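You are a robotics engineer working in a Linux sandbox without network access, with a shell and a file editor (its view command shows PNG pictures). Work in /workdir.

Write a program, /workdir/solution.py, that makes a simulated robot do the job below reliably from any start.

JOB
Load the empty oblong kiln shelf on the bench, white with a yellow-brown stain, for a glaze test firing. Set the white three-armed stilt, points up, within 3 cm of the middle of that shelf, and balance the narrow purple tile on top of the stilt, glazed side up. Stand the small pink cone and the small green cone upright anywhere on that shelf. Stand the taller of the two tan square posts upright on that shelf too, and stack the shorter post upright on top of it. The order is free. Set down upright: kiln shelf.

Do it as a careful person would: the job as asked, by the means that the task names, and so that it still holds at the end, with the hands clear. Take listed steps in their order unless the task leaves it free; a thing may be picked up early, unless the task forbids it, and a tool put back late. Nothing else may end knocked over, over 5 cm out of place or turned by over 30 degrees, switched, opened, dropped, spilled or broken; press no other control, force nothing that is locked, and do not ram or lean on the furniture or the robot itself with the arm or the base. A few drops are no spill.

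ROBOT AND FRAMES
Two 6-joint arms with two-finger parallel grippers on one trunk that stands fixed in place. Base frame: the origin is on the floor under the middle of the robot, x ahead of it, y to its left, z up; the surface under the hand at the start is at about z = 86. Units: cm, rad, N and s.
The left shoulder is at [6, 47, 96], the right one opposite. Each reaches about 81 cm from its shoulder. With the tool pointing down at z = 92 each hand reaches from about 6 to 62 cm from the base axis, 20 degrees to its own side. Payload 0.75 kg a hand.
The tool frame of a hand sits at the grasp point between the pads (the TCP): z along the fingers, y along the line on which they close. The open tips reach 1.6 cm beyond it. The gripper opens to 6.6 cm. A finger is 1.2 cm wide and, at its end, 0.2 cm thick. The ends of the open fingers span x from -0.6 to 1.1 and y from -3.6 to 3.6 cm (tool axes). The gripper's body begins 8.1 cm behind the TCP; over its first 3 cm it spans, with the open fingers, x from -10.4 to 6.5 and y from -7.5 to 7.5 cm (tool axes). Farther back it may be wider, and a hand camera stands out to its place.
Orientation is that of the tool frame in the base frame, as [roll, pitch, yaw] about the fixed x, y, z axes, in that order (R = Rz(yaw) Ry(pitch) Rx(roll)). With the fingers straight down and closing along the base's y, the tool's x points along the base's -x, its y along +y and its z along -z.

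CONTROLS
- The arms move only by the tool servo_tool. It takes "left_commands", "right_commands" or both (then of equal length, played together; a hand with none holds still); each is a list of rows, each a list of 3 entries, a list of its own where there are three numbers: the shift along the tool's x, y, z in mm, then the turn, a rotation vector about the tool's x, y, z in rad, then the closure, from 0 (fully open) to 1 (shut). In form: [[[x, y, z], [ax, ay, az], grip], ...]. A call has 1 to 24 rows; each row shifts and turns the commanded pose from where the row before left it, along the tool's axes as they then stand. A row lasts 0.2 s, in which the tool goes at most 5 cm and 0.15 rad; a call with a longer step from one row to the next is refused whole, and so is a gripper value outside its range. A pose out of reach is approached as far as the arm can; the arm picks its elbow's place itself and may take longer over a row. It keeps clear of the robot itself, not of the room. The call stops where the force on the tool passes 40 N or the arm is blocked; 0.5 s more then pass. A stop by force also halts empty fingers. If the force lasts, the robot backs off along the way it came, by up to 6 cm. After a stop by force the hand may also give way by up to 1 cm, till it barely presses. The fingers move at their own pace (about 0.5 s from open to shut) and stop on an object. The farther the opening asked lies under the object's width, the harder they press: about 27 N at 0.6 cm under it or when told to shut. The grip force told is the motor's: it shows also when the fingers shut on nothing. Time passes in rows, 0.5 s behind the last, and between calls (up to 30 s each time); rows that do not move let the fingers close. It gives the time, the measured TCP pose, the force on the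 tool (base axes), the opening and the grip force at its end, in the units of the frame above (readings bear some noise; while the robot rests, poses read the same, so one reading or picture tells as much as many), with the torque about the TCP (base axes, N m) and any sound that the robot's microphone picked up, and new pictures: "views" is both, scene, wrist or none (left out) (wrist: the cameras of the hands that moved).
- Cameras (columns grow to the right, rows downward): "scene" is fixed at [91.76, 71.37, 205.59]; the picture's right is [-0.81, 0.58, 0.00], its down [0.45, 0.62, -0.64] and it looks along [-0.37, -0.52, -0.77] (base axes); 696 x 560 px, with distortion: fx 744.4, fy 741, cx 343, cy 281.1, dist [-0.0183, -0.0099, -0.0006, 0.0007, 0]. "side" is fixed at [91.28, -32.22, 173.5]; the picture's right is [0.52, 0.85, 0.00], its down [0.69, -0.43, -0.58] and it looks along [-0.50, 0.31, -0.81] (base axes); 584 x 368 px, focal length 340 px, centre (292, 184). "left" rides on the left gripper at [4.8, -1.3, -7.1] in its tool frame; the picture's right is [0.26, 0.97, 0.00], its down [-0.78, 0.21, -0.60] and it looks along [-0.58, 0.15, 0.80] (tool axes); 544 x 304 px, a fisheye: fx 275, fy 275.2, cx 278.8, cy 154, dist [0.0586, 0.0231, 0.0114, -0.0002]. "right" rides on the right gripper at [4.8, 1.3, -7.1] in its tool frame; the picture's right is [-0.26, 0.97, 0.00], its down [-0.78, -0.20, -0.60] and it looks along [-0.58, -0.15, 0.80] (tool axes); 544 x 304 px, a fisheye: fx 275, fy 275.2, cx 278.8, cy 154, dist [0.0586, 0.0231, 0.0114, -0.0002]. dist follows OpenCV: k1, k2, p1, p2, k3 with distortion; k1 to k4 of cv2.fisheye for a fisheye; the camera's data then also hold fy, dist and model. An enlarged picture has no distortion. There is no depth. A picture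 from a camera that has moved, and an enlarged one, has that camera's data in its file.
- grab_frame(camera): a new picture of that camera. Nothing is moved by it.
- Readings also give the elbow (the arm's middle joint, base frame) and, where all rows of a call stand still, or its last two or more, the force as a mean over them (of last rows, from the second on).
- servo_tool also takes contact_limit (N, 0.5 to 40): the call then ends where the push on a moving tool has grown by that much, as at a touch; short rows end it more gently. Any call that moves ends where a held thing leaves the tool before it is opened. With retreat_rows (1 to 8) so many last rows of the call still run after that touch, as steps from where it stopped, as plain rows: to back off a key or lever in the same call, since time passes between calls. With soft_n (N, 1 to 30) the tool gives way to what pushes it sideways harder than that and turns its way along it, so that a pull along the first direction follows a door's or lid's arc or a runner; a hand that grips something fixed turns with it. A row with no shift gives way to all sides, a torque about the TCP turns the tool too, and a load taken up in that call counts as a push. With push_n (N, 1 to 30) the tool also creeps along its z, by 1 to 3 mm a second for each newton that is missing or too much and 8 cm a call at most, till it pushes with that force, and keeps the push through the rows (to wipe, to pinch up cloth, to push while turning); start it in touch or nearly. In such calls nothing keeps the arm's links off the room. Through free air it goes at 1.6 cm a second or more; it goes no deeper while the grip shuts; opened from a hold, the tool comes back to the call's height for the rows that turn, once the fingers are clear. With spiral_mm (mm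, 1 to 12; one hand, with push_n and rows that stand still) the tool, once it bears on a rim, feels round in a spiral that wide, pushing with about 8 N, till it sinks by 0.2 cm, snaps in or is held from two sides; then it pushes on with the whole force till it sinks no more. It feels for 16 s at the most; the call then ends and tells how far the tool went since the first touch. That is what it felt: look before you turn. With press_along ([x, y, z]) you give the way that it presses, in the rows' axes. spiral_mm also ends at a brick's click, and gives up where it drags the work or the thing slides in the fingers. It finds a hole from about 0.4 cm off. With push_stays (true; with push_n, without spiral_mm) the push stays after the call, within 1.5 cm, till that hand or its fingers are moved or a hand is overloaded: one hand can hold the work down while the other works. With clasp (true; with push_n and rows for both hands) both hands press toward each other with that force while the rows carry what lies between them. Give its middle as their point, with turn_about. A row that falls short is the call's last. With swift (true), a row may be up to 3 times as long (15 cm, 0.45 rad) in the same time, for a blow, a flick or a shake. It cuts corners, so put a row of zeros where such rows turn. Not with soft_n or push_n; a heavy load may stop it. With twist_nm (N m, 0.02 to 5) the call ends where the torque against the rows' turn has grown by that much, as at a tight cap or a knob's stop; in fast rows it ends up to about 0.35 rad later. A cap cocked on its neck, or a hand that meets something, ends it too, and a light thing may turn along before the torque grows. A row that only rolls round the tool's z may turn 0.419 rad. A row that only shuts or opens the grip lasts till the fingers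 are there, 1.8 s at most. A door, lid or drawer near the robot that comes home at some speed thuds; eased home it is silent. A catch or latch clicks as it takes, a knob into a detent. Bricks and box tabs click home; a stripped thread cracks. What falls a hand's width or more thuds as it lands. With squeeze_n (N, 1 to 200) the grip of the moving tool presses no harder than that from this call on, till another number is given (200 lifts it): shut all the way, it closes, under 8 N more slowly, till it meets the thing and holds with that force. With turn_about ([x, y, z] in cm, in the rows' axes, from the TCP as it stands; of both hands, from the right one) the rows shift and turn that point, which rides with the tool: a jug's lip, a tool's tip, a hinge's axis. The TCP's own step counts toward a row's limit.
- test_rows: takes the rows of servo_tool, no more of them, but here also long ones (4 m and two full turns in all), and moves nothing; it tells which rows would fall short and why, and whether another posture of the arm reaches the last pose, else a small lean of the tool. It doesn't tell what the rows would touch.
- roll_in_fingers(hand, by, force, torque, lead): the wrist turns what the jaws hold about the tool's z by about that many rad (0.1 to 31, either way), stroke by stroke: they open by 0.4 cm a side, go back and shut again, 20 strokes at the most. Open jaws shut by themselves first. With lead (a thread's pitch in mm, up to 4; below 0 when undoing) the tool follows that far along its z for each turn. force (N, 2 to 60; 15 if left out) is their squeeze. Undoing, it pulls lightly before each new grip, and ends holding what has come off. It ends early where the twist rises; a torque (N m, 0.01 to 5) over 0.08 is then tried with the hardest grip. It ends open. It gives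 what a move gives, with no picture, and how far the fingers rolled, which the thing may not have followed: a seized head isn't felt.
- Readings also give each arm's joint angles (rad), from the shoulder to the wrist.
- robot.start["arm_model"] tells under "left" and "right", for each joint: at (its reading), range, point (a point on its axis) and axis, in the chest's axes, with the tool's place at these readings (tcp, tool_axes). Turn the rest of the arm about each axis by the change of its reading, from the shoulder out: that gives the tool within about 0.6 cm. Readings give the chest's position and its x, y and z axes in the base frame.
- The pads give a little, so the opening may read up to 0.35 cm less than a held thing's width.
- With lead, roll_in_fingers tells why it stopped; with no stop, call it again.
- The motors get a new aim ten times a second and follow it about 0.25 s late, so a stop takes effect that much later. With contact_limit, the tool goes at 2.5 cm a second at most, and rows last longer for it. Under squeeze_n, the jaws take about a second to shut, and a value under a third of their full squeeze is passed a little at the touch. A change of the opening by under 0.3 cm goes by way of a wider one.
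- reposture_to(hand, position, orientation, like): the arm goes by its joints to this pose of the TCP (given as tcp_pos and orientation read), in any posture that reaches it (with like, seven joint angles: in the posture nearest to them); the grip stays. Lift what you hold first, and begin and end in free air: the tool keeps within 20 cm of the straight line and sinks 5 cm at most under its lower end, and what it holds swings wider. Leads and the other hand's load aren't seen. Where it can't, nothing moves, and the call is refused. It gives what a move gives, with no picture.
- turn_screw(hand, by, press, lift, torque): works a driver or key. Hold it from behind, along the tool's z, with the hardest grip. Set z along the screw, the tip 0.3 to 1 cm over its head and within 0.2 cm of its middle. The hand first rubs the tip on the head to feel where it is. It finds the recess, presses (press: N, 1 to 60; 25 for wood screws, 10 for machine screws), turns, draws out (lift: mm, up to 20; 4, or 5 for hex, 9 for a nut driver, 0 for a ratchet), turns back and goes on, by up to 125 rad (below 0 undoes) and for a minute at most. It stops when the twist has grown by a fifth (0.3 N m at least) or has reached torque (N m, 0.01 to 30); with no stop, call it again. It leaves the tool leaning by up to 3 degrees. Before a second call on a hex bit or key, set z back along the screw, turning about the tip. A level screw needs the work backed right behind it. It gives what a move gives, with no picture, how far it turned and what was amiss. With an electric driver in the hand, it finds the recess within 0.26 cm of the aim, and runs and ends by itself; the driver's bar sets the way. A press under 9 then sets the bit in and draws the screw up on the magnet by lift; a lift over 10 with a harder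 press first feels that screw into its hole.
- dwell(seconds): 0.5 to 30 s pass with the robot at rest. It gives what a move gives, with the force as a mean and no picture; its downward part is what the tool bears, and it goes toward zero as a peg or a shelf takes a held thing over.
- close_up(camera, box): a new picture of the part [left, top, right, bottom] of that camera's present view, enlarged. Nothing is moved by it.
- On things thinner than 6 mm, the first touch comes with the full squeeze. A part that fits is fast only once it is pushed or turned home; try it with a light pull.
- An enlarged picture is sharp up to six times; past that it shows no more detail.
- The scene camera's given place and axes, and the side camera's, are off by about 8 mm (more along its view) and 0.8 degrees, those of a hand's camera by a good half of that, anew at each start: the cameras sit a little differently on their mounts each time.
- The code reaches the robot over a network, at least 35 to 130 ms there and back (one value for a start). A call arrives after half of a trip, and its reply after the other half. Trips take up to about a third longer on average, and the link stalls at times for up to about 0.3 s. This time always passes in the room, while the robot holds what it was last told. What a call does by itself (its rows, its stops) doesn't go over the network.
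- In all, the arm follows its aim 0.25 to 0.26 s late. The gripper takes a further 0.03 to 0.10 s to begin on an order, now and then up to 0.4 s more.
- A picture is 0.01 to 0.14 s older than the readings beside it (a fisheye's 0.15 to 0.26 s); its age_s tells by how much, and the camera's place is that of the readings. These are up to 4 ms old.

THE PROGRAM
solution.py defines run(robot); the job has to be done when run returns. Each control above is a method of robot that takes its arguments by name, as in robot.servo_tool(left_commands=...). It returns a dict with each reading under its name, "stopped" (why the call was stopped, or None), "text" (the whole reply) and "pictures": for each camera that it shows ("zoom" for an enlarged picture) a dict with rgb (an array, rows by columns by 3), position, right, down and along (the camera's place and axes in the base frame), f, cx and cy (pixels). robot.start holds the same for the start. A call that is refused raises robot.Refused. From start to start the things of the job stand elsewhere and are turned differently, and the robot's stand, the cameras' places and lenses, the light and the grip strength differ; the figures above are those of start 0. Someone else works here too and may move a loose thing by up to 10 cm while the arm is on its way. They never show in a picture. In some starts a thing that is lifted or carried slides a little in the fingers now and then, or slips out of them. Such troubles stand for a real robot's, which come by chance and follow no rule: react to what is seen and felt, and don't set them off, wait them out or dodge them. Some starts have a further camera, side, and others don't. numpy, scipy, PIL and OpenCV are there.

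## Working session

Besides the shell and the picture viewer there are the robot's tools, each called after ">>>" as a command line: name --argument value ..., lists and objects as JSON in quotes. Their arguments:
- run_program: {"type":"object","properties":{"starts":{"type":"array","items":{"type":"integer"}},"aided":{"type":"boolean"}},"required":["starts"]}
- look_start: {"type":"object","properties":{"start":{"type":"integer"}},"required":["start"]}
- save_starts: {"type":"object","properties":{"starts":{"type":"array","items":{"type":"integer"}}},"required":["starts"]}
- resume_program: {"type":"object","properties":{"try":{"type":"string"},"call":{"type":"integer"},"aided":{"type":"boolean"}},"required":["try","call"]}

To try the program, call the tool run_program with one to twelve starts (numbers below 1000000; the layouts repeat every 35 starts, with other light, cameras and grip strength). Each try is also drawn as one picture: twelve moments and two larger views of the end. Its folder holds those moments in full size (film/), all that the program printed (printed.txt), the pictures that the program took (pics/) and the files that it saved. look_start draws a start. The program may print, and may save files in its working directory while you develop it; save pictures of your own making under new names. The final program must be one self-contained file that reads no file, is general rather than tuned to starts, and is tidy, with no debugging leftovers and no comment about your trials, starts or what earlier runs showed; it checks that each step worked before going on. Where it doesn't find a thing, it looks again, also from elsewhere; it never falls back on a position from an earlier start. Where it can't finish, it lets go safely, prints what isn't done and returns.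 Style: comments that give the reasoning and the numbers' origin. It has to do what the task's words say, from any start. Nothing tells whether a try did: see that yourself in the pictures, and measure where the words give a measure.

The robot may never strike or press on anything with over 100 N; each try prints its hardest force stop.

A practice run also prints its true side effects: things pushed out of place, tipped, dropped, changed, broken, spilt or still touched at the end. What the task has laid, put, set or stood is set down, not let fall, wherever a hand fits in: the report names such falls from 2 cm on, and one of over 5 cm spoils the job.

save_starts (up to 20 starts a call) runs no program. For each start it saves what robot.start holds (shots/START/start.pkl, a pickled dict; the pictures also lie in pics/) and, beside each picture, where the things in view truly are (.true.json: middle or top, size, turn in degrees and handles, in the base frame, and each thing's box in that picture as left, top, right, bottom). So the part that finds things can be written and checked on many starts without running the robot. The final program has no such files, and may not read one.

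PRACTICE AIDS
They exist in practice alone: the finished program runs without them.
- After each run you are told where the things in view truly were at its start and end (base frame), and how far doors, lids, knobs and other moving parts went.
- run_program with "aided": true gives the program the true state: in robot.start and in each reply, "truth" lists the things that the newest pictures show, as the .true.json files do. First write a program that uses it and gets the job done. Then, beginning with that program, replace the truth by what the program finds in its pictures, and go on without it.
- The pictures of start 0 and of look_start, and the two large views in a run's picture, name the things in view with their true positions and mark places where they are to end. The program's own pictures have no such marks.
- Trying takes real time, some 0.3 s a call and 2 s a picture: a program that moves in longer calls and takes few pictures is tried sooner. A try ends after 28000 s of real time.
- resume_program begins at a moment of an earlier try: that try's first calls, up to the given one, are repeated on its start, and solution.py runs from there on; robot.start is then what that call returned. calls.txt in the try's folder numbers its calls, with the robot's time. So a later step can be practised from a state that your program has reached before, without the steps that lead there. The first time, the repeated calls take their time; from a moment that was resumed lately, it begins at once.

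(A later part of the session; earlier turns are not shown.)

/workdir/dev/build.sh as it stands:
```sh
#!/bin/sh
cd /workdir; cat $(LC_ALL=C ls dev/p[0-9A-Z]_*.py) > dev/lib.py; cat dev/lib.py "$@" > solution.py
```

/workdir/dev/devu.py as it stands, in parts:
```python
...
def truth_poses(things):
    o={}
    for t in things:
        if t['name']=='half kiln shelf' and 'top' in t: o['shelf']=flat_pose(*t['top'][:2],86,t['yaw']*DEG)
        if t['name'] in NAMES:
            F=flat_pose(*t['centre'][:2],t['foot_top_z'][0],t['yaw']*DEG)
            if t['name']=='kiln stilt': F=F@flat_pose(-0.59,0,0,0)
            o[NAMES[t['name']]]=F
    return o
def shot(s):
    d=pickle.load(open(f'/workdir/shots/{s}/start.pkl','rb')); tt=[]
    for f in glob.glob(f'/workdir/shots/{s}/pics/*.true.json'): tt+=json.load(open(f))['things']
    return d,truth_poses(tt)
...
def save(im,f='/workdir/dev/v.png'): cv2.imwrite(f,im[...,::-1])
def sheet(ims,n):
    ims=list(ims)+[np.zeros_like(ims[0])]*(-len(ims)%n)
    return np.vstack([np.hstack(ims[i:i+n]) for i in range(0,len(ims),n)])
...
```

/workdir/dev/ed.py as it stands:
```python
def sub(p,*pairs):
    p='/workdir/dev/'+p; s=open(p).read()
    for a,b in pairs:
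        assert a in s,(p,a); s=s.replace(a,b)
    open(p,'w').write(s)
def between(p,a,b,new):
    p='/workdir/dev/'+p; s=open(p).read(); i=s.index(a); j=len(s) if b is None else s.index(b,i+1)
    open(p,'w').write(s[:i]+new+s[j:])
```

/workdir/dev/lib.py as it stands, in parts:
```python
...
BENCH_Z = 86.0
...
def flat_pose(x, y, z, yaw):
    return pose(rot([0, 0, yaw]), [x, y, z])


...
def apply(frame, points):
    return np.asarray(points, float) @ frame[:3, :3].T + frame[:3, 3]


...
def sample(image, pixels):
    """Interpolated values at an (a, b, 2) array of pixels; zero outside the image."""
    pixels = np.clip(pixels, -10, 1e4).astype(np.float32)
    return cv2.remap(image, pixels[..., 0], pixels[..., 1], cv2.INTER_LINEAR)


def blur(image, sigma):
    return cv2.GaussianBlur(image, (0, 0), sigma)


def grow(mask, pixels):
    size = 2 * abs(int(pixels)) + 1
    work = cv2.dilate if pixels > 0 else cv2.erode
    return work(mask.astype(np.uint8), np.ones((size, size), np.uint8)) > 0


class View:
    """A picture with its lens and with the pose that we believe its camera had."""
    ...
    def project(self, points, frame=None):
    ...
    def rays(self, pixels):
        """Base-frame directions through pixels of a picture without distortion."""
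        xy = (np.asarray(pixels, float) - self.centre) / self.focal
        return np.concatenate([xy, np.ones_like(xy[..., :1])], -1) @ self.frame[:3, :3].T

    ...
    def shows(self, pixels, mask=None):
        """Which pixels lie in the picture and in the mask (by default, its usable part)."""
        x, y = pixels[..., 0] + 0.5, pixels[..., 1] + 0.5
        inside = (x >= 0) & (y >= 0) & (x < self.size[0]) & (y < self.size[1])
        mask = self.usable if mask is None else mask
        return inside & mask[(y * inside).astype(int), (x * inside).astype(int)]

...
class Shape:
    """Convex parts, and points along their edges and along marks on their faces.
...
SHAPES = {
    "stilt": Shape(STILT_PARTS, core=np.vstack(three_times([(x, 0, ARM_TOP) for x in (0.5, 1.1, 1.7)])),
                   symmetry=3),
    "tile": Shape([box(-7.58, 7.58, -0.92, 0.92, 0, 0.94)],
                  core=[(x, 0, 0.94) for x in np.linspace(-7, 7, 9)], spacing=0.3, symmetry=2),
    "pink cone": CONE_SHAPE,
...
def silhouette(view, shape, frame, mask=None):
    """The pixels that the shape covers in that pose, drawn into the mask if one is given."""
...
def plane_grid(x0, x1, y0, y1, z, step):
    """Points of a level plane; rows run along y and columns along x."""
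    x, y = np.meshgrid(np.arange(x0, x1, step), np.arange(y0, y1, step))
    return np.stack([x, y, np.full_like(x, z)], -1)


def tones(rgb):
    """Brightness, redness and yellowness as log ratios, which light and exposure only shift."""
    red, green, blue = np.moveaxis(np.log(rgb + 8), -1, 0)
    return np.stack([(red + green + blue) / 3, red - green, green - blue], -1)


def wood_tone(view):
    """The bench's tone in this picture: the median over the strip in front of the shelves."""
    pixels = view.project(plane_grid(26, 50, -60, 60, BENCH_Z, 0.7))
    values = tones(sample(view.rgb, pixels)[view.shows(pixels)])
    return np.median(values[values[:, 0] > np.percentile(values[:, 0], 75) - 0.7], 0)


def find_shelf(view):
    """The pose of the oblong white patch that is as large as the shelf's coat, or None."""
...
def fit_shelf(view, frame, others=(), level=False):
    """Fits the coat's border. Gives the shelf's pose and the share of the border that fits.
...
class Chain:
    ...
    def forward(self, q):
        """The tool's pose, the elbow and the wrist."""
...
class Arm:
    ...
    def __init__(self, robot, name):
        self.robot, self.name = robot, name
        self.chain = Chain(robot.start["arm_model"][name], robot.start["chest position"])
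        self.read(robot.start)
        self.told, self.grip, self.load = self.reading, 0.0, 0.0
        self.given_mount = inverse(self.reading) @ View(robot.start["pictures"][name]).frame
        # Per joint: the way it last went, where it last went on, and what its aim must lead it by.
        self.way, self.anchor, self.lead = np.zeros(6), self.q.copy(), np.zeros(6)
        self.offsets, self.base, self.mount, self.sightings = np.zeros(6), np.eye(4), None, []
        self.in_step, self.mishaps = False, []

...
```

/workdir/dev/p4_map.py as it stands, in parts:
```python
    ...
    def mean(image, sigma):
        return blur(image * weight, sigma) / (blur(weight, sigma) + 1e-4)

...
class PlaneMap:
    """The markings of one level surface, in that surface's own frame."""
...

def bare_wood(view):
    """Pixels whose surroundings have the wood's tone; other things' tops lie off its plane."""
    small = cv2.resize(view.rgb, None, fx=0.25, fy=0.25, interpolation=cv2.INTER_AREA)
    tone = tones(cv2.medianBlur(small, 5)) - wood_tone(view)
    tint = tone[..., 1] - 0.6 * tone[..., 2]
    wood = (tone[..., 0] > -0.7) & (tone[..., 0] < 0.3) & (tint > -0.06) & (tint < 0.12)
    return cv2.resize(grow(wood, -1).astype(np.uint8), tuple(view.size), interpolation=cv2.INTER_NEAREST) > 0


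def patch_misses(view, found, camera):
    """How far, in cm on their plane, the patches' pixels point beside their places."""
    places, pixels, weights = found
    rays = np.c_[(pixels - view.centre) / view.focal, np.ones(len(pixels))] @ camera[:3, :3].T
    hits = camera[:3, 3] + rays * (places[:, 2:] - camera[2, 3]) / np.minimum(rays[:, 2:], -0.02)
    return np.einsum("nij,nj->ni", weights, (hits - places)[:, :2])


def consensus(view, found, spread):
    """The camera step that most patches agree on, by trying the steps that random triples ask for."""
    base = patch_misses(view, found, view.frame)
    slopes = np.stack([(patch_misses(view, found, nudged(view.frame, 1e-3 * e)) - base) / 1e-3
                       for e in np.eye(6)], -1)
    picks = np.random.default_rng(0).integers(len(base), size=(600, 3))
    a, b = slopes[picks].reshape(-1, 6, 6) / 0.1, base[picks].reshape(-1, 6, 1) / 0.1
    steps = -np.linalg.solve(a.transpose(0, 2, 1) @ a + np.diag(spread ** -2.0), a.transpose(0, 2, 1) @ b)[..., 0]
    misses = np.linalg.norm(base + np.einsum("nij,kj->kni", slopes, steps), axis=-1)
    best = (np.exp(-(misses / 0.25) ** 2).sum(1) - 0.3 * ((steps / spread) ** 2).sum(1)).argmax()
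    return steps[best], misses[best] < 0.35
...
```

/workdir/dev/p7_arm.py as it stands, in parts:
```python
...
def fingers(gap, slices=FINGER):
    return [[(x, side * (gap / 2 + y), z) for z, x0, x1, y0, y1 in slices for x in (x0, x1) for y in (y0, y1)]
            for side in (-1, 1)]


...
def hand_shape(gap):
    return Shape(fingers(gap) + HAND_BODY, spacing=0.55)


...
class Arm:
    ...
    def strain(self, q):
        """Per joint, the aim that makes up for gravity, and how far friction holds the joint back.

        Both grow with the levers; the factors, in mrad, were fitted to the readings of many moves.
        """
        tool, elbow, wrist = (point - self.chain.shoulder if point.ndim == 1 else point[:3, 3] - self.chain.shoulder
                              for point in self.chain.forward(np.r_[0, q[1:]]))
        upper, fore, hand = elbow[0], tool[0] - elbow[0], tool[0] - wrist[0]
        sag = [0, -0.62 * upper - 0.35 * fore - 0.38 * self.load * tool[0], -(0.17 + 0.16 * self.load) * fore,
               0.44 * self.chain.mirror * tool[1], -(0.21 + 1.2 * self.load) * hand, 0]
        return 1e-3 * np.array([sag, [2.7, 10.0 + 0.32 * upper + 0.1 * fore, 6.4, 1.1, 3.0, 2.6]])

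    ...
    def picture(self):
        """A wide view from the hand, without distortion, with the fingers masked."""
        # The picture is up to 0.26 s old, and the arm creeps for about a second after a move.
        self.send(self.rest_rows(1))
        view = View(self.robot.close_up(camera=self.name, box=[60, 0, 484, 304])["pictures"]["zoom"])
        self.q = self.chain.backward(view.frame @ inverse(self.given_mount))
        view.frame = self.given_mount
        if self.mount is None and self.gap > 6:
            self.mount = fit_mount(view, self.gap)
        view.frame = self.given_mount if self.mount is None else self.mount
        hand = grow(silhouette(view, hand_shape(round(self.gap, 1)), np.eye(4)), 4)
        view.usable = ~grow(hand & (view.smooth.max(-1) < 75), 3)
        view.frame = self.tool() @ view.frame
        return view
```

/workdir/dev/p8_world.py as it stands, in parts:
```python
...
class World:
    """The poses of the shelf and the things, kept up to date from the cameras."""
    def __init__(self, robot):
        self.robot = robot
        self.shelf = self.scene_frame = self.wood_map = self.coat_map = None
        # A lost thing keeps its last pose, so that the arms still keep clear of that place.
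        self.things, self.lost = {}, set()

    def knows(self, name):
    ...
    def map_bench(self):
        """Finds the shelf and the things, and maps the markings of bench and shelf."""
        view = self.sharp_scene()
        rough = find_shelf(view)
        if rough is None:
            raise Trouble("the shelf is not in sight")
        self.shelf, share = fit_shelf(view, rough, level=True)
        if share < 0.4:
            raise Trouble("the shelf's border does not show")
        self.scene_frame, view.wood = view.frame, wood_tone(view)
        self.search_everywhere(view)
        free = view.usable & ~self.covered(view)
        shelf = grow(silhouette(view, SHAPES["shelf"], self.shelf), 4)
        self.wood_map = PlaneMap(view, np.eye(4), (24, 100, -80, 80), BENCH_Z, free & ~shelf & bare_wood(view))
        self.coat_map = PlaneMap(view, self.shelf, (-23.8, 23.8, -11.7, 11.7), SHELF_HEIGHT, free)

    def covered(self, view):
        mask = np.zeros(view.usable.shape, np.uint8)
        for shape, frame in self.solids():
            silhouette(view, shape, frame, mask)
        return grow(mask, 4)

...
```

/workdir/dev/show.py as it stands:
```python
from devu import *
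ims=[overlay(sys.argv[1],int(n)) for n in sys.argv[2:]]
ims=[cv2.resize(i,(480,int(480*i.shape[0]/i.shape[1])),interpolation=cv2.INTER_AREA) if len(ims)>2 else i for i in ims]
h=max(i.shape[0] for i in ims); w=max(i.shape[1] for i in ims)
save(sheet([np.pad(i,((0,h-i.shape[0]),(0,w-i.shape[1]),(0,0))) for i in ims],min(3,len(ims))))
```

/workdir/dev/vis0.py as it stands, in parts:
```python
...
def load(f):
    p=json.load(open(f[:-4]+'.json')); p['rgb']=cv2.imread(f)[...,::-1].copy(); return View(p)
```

```bash
cd /workdir && sed -n 61,100p runs/012_start105/log.txt | cut -c1-190; grep -n "tall post" runs/012_start105/log.txt | cut -c1-160 | head -12
```

```text
 177.7 PLAN tile 5.1 1s left (33.70 -1.32 86.00 y141) -> (61.13 10.35 89.37 y166) lean 28 at [4.8  0.   0.43] c85
 180.9   gap 4.3 -> 4.28 c86
 191.3   look left v019 c91 was off [-0.09 -0.01 -0.02] [ 0.06 -0.07  0.07] deg sd 0.01 
 191.3    check tile True q0.97 s1.00 [ 0.02 -0.01 -0.  ] [ 0.   -0.    0.04] 
 191.3   move left [28.91  2.54 91.93] first None miss [ 0.31 -0.    0.18] 0.6 deg calls 0 lead [ 0.  0. -0. -0.  0.  0.]
 194.9   move left [29.64  1.95 88.17] first [-0.06 -0.13  0.21] miss [-0.06 -0.13  0.21] 0.4 deg calls 1 lead [ 0.  0. -0. -0.  0.  0.]
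 195.6   look left v020 c94 was off [ 0.01 -0.01 -0.  ] [ 0.03  0.   -0.02] deg sd 0.02 
 195.6    check tile True q0.97 s1.00 [ 0.02 -0.01 -0.  ] [-0.   -0.   -0.13] 
 203.6   move left [30.01  1.68 86.43] first [-0.02 -0.18  0.05] miss [-0.09 -0.09  0.04] 0.2 deg calls 5 lead [-1. -1.  0.  1. -1. -2.]
 205.0   gap 0 -> 1.81 c100
 207.4   CALL 101 servo_tool stopped in row 7 (left hand): the held thing left the tool; the commanded pose is now the measured one | stopped in row 7 (left hand): the held thing left the to
 207.4 TROUBLE stopped in row 7 (left hand): the held thing left the tool; the commanded pose is now the measured one c101
 208.5 TROUBLE the tile has slipped out c102
 209.9   gap 1.6 -> 1.62 c103
 213.2   move left [29.15  3.03 95.3 ] first [-0.06  0.16 -0.94] miss [-0.06  0.16 -0.94] 1.3 deg calls 1 lead [-0. -0.  0.  0. -0. -0.]
 214.0   sync left c105 [ -0. -20.  -7.  -2.  -2.   0.]
 223.8   scene v021 c109
 223.8   scene v022 c110 [34.05 -1.15 88.  ]
 223.8    check tile True q1.00 s1.00 [0. 0. 0.] [0. 0. 0.] 
 223.8 PLAN tile 5.8 1s left (34.05 -1.15 86.00 y142) -> (61.13 10.35 89.37 y166) lean 20 at [4.8  0.   0.36] c110
 226.6   gap 4.3 -> 4.31 c111
 236.9   look left v023 c116 was off [-0.02 -0.02  0.02] [-0.   -0.02  0.06] deg sd 0.02 
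 236.9    check tile True q1.00 s1.00 [-0.14  0.02 -0.  ] [ 0.   -0.   -0.49] 
 236.9   move left [29.43  2.5  91.87] first None miss [ 0.09 -0.05  0.29] 0.7 deg calls 0 lead [-0. -0.  0.  0. -0. -0.]
 240.4   move left [29.94  2.09 88.14] first [ 0.07 -0.    0.06] miss [ 0.07 -0.    0.06] 0.5 deg calls 1 lead [-0. -0.  0.  0. -0. -0.]
 241.2   look left v024 c119 was off [ 0.01 -0.01 -0.01] [ 0.01 -0.02  0.04] deg sd 0.02 
 241.2    check tile True q0.96 s1.00 [-0.   -0.01 -0.  ] [-0.   -0.    0.04] 
 244.7   move left [30.18  1.88 86.37] first [ 0.05 -0.1   0.08] miss [ 0.05 -0.1   0.08] 0.5 deg calls 1 lead [-0. -0.  0.  0. -0. -0.]
 246.1   gap 0 -> 1.8 c121
 248.0   move left [30.13  1.98 88.09] first [ 0.04 -0.05  0.1 ] miss [ 0.04 -0.05  0.1 ] 0.2 deg calls 1 lead [-0. -0.  0.  0. -0. -0.]
 248.8   look left v025 c124 was off [-0.02  0.03 -0.03] [ 0.03  0.04 -0.04] deg sd 0.01 
 248.8    in hand q0.97 s0.42 u0.81 [-0.07  0.04  0.07] [1.46 0.   0.31] gap 1.8 (33.78 -1.17 87.68 y140 t1.5)
 248.8  replan tile 3.7 0s left False -> (61.13 10.35 89.37 y166) lean 20 at [ 4.99 -0.    0.33] c124
 258.0   follow left 11.0 miss [-0.14  0.08 -0.21] q [ 0.74  0.68  0.91 -0.15  1.22  0.41]
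 258.7   look left v026 c128 was off [ 0.01 -0.02  0.01] [-0.08 -0.03  0.05] deg sd 0.02 
 258.7    in hand q0.95 s0.43 u0.96 [-0.  0. -0.] [0. 0. 0.] gap 1.8 (57.25 6.89 94.06 y162)
 262.5   follow left 11.0 miss [0.02 0.02 0.12] q [ 0.66  0.75  0.86 -0.15  1.22  0.4 ]
 263.2   look left v027 c131 was off [-0.01  0.02  0.06] [-0.01 -0.03 -0.05] deg sd 0.01 
 263.2    in hand q0.95 s0.43 u0.96 [-0.  0. -0.] [0. 0. 0.] gap 1.8 (61.02 10.34 92.25 y166)
 263.2   move left [56.29 11.55 92.7 ] first None miss [0.11 0.   0.1 ] 0.2 deg calls 0 lead [-0. -0.  0.  0. -0. -0.]
3:  21.3    search tall post (34.57 14.41 86.00 y2) 0.4s
10:  21.3 map 15s shelf (61.55 10.70 86.00 y107) tall post(34.57 14.41 86.00 y2) short post(38.77 38.96 86.00 y77) tile(33.70 -1.32 86.00 y141) pink cone(24.31 
33: 129.2    check tall post True q0.99 s0.87 [-0.19  0.1   0.17] [ 1.04  1.53 -0.05] 
37: 133.4    check tall post True q0.85 s0.81 [-0.06 -0.02 -0.  ] [ 0.  -0.  -0.2] 
43: 140.6    check tall post True q0.92 s0.33 [ 0.69 -0.48  0.  ] [ 0.   -0.   -5.95] 
60: 177.7    check tall post True q0.95 s1.00 [-0.5   0.43  0.  ] [-0.   -0.    6.01] 
166: 413.9 PLAN tall post 0.8 4s left (34.52 14.44 86.17 y2 t1.9) -> (49.83 25.46 88.20 y75) lean 0 at [0.   0.   6.15] c208
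169: 428.2    check tall post True q1.00 s1.00 [ 0.1  -0.03 -0.14] [-0.99 -1.77  0.32] 
173: 434.9    check tall post True q0.99 s0.97 [-0.01  0.01 -0.  ] [-0.  0. -0.] 
179: 443.0  replan tall post 0.7 1s left False -> (49.83 25.46 88.20 y75) lean -0 at [-0.01  0.15  6.15] c222
189: 465.7    check tall post True q0.99 s1.00 [ 0.05 -0.07 -0.  ] [ 0.   -0.   -0.33] 
207: 513.0    check tall post True q0.99 s0.90 [-0.    0.03 -0.  ] [-0.  -0.   0.6] 
```

```bash
cd /workdir && OMP_NUM_THREADS=1 timeout 100 python dev/show.py 012_start364 33 34 37 46 47 48
```

```text
(no output)
```

View /workdir/dev/v.png

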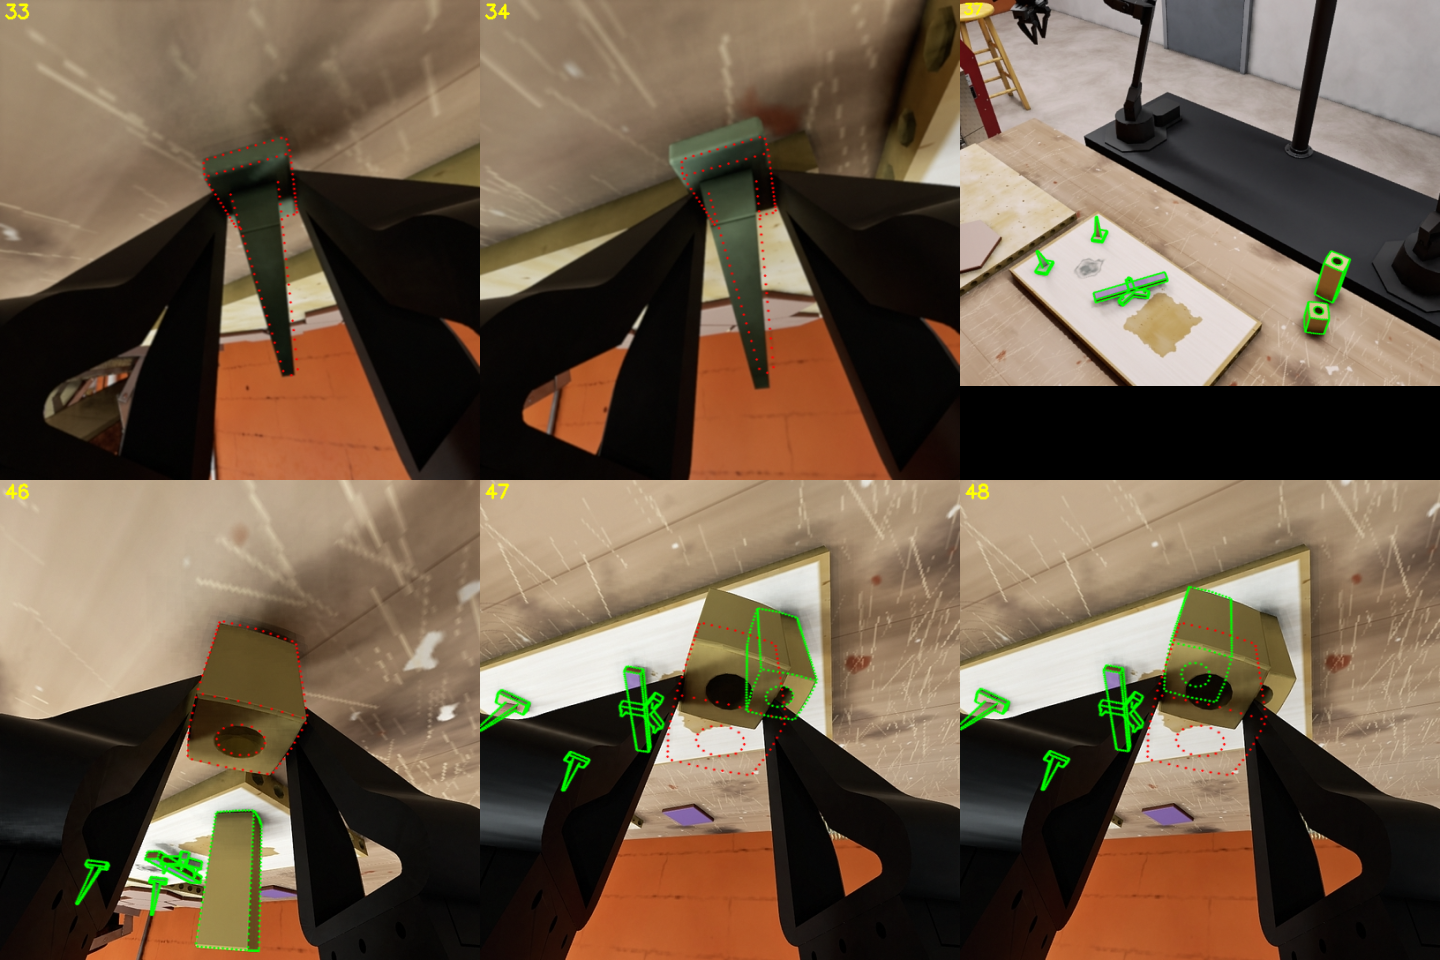

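```bash
cd /workdir/dev && cat > an29.py <<'EOF'
from devu import *
import collections
D=collections.defaultdict(list)
for s in range(35):
    for f in glob.glob(f'/workdir/shots/{s}/pics/*.true.json'):
        for t in json.load(open(f))['things']:
            if 'foot_top_z' in t: D[t['name']].append([*t['centre'][:2],*t['foot_top_z']])
for k,v in D.items(): v=np.array(v); print(k,len(v),v.min(0),v.max(0))
ims=[]
for s in range(0,35,3):
    d,_=shot(s); v=View(d['pictures']['scene'])
    im=sample(v.rgb,v.project(plane_grid(15,105,-85,85,86,0.33))).astype(np.uint8)[::-1]
    im=np.ascontiguousarray(im); cv2.putText(im,str(s),(5,20),0,0.7,(255,255,0),2); ims.append(im)
save(sheet(ims,6))
EOF
OMP_NUM_THREADS=1 timeout 100 python an29.py
```

```text
kiln stilt 140 [ 25.9 -18.8  86.   88.4] [42.9 26.  86.  88.4]
liner tile 140 [ 27.  -34.4  86.   87. ] [46.  11.4 86.  87. ]
firing cone 140 [ 24.4 -46.8  86.   88.2] [41.6 15.6 86.  88.2]
guard cone 140 [ 25.1 -54.1  86.   88.2] [ 46.9 -12.4  86.   88.2]
kiln post 140 [25.1 -9.2 86.  96.2] [49.8 37.8 86.  96.2]
short kiln post 140 [25.7  9.6 86.  91.1] [44.6 47.7 86.  91.1]
half kiln shelf 108 [ 52.6 -22.6  86.   88.2] [70.8 25.3 86.  88.2]
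square tile 28 [57. 37. 86. 87.] [57. 62. 86. 87.]
kitchen scale 20 [63.  55.  86.  87.8] [63.  75.  86.  87.8]
```

View /workdir/dev/v.png

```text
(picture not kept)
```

```bash
cd /workdir && cat dev/ed.py && cat dev/an22.py
```

```text
def sub(p,*pairs):
    p='/workdir/dev/'+p; s=open(p).read()
    for a,b in pairs:
        assert a in s,(p,a); s=s.replace(a,b)
    open(p,'w').write(s)
def between(p,a,b,new):
    p='/workdir/dev/'+p; s=open(p).read(); i=s.index(a); j=len(s) if b is None else s.index(b,i+1)
    open(p,'w').write(s[:i]+new+s[j:])
from devu import *
cv2.setNumThreads(1)
class R: pass
def setup(s):
    d,T=shot(s); r=R(); r.start=d; w=World(r); w.shelf=T.pop('shelf'); w.things=dict(T)
    m=R(); m.points=plane_grid(24,100,-80,80,86,MAP_STEP); m.known=np.ones(m.points.shape[:2],bool); w.wood_map=m
    arms=[Arm(r,h) for h in ('left','right')]
    for a in arms: a.q=parked(a)
    return w,arms
def lean(p,f): 
    t=f@p.grasp.tool; return int(round(np.arcsin(-t[2,0])/DEG))
if __name__=='__main__':
  mode=sys.argv[1]
  for s in map(int,sys.argv[2:]):
    w,arms=setup(s); out=[]; t=time.time(); n=0; tot=0; rng=np.random.default_rng(s+ord(mode[-1]))
    for name in THINGS:
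        if len(mode)>1: w.things[name]=w.things[name]@flat_pose(0,0,0,rng.uniform(-1,1)*(0.15 if name=='tile' else 3))
    while not all(map(w.done,THINGS)) and n<14:
        n+=1
        for name in THINGS:
            if w.done(name) or name in SUPPORT and not w.done(SUPPORT[name]): continue
            if mode[0]=='F' and FALLEN[name] and name not in w.__dict__.setdefault('fell',[]):
                w.fell.append(name)
                for k in range(50):
                    f=w.things[name]; f=flat_pose(*(f[:2,3]+[2,0]+rng.normal(0,3,2)),86,rng.uniform(0,7))@FALLEN[name][rng.integers(len(FALLEN[name]))]
                    if gap_between(SHAPES[name],f[None],w.solids(name)+grounds(w)[1:])[0]>1: w.things[name]=f; break
            p=plan_thing(w,arms,name,w.things[name],functools.partial(plan_move,w,arms,name))
            if np.isfinite(p.cost): break
            out.append(name[:4]+':X')
        else: out.append('STUCK'); break
        f=w.things[name]; p.arm.gap=opening(p.grasp.width,ROOM_TO_PICK)
        if free_path(w,p.arm,p.arm.posture(withdrawn(name,f,f@p.grasp.tool))) is None: out.append('NOWAY')
        q,c=carry_path(w,p.arm,name,p.grasp,shifted(f,LIFT*UP),p.goal); h=(p.arm.tool(q)@inverse(p.grasp.tool))[:,2,3].max()-max(SHELF_Z,p.goal[2,3])
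        w.things[name]=p.goal if not 0.5<p.goal[2,2]<0.95 else flat_pose(*p.goal[:2,3],SHELF_Z,0); fin=w.done(name); tot+=p.cost
        p.arm.q=p.arm.posture(withdrawn(name,p.goal,p.goal@p.grasp.tool)); pk=parked(p.arm)
        if free_path(w,p.arm,np.r_[p.arm.q[0],pk[1:]]) is None: out.append('NOWAYOUT')
        p.arm.q=pk
        out.append(f"{name[:2]}{'' if fin else '>'} {p.arm.name[0]} {p.cost:.0f} L{lean(p,p.goal)}"+(f'/{lean(p,f)}' if f[2,2]<0.5 else '')+(f" e{q[-1,2]:.2f}" if q[-1,2]<0.85 else '')+(f" h{h:.0f}" if h>2.6 else ''))
    print(s,'|'.join(out),'T%.0f %ds'%(tot,time.time()-t),flush=True)
```

```bash
cd /workdir/dev && cat > /tmp/e1.py <<'EOF'
import sys; sys.path.insert(0,'/workdir/dev')
from ed import *
sub('p7_arm.py',
('''        hand = grow(silhouette(view, hand_shape(round(self.gap, 1)), np.eye(4)), 4)
        view.usable = ~grow(hand & (view.smooth.max(-1) < 75), 3)
''','''        # The fingers are black, and the bench shows through their frames.
        outline = grow(silhouette(view, Shape(fingers(self.gap)), np.eye(4)), 4)
        view.usable = ~grow(outline & (view.smooth.max(-1) < 75), 3)
'''),
('''        tool, elbow, wrist = (point - self.chain.shoulder if point.ndim == 1 else point[:3, 3] - self.chain.shoulder
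                              for point in self.chain.forward(np.r_[0, q[1:]]))
''','''        frame, elbow, wrist = self.chain.forward(np.r_[0, q[1:]])
        tool, elbow, wrist = np.array([frame[:3, 3], elbow, wrist]) - self.chain.shoulder
'''))
between('p4_map.py','def bare_wood(view):','def patch_misses','''def bare_wood(view):
    """Pixels whose surroundings have the wood's tone; other things' tops lie off its plane."""
    small = cv2.resize(view.rgb, None, fx=0.25, fy=0.25, interpolation=cv2.INTER_AREA)
    tone = tones(cv2.medianBlur(small, 5)) - wood_tone(view)
    tint = tone[..., 1] - 0.6 * tone[..., 2]
    wood = (tone[..., 0] > -0.7) & (tone[..., 0] < 0.3) & (tint > -0.06) & (tint < 0.12)
    return cv2.resize(grow(wood, -1).astype(np.uint8), tuple(view.size), interpolation=cv2.INTER_NEAREST) > 0


def find_clutter(view, foreign):
    """A block for each patch of foreign pixels on the bench that is 5 cm wide or more.

    One camera can't tell their heights; 3.3 cm covers the other shelf with its tiles, and a sponge.
    """
    grid = plane_grid(27, 100, -80, 80, BENCH_Z + 1, 0.5)
    patches = grow(grow(view.shows(view.project(grid), foreign), -5), 5).astype(np.uint8)
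    blocks = []
    for outline in cv2.findContours(patches, cv2.RETR_EXTERNAL, cv2.CHAIN_APPROX_SIMPLE)[0]:
        columns, rows = cv2.convexHull(outline)[:, 0].T
        corners = grid[rows, columns, :2]
        middle = corners.mean(0)
        blocks.append((Shape([[(x, y, z) for x, y in corners - middle for z in (0, 3.3)]], spacing=0.6),
                       flat_pose(*middle, BENCH_Z, 0)))
    return blocks


''')
sub('p8_world.py',
('''        self.things, self.lost = {}, set()
''','''        self.things, self.lost, self.clutter = {}, set(), []
'''),
('''        shelf = grow(silhouette(view, SHAPES["shelf"], self.shelf), 4)
        self.wood_map = PlaneMap(view, np.eye(4), (24, 100, -80, 80), BENCH_Z, free & ~shelf & bare_wood(view))
''','''        bench, wood = free & ~grow(silhouette(view, SHAPES["shelf"], self.shelf), 4), bare_wood(view)
        self.clutter = find_clutter(view, bench & ~wood)
        self.wood_map = PlaneMap(view, np.eye(4), (24, 100, -80, 80), BENCH_Z, bench & wood)
'''))
EOF
python /tmp/e1.py && sh build.sh dev/dbg.py && cat > an30.py <<'EOF'
from devu import *
ims=[]
def show(view,blocks,tag):
    im=np.ascontiguousarray(sample(view.rgb,view.project(plane_grid(15,105,-85,85,87,0.4))).astype(np.uint8))
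    for sh,f in blocks:
        p=((apply(f,sh.corners)[:,:2]-[15,-85])/0.4).astype(np.int32); cv2.polylines(im,[cv2.convexHull(p)],True,(255,0,0),2)
    im=np.ascontiguousarray(im[::-1]); cv2.putText(im,str(tag),(5,20),0,0.7,(255,255,0),2); ims.append(im)
class R: pass
for s in map(int,sys.argv[1:]):
    d,T=shot(s); w0=View(d['pictures']['scene'])
    big=View(dict(d['pictures']['scene'],model=None,dist=None,rgb=np.zeros((w0.size[1]*3,w0.size[0]*3,3)),f=w0.focal[0]*3,fy=w0.focal[1]*3,cx=(w0.centre[0]+.5)*3,cy=(w0.centre[1]+.5)*3))
    g=np.stack(np.meshgrid(np.arange(big.size[0]),np.arange(big.size[1])),-1); px=w0.project(w0.frame[:3,3]+big.rays(g)); big.rgb=sample(w0.rgb,px); big.usable=w0.shows(px)
    w=World(None); w.shelf,_=fit_shelf(big,find_shelf(big),level=True); T.pop('shelf',None); w.things=T
    bench=big.usable&~w.covered(big)&~grow(silhouette(big,SHAPES['shelf'],w.shelf),4)
    show(big,find_clutter(big,bench&~bare_wood(big)),s)
save(sheet(ims,9))
EOF
OMP_NUM_THREADS=1 timeout 500 python an30.py $(seq 0 17)
```

```text
(no output)
```

View /workdir/dev/v.png

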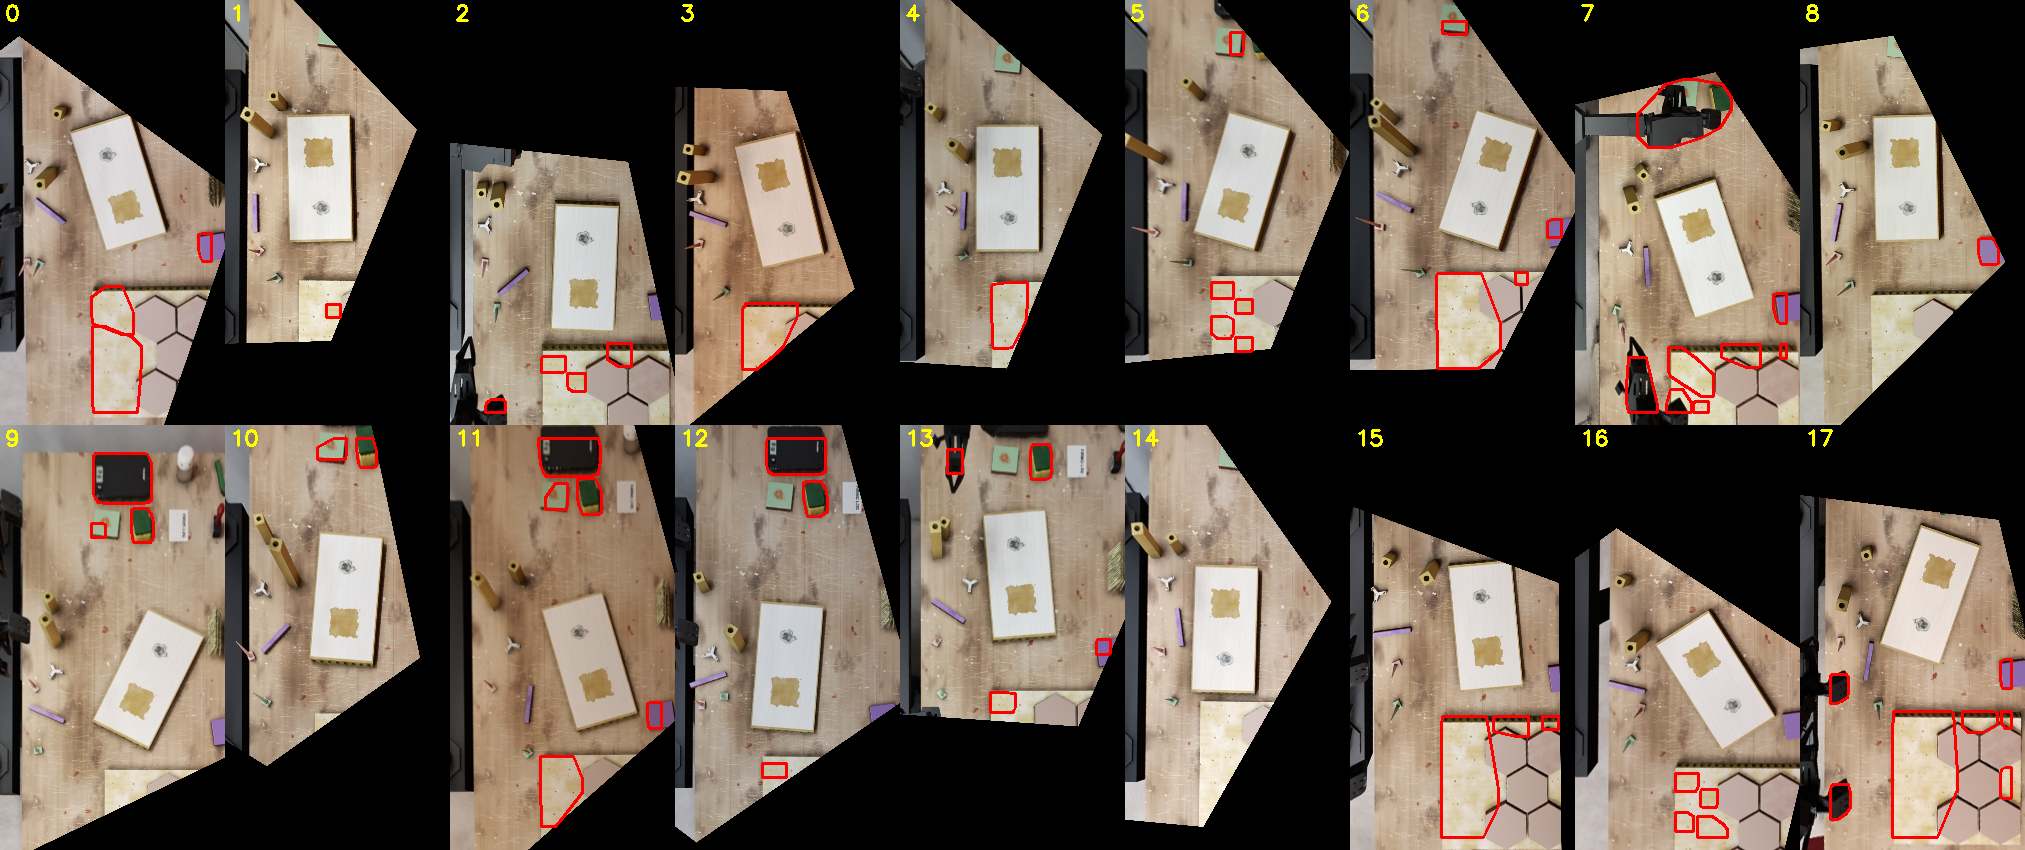

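```bash
cd /workdir/dev && cat > an31.py <<'EOF'
from devu import *
ims=[];rows=[]
for s in map(int,sys.argv[1:]):
    d,T=shot(s); v=View(d['pictures']['scene'])
    g=plane_grid(20,100,-80,80,87,0.5); px=v.project(g); t=tones(sample(blur(v.rgb,1.0),px))-wood_tone(v); ok=v.shows(px)
    t=np.stack([cv2.medianBlur(t[...,i].astype(np.float32),5) for i in range(3)],-1)
    a=np.clip(128+t[...,0]*250,0,255); b=np.clip(128-(t[...,1]-0.6*t[...,2])*1200,0,255); c=np.clip(128-t[...,1]*1000,0,255)
    im=np.ascontiguousarray(np.hstack([x[::-1]*ok[::-1] for x in (a,b,c)]).astype(np.uint8)); im=cv2.applyColorMap(im,cv2.COLORMAP_JET)[...,::-1].copy(); cv2.putText(im,str(s),(5,20),0,0.7,(255,255,255),2); ims.append(im)
save(sheet(ims,4))
EOF
OMP_NUM_THREADS=1 timeout 500 python an31.py 1 2 5 8 9 10 12 13 14 16 3 11
```

```text
(no output)
```

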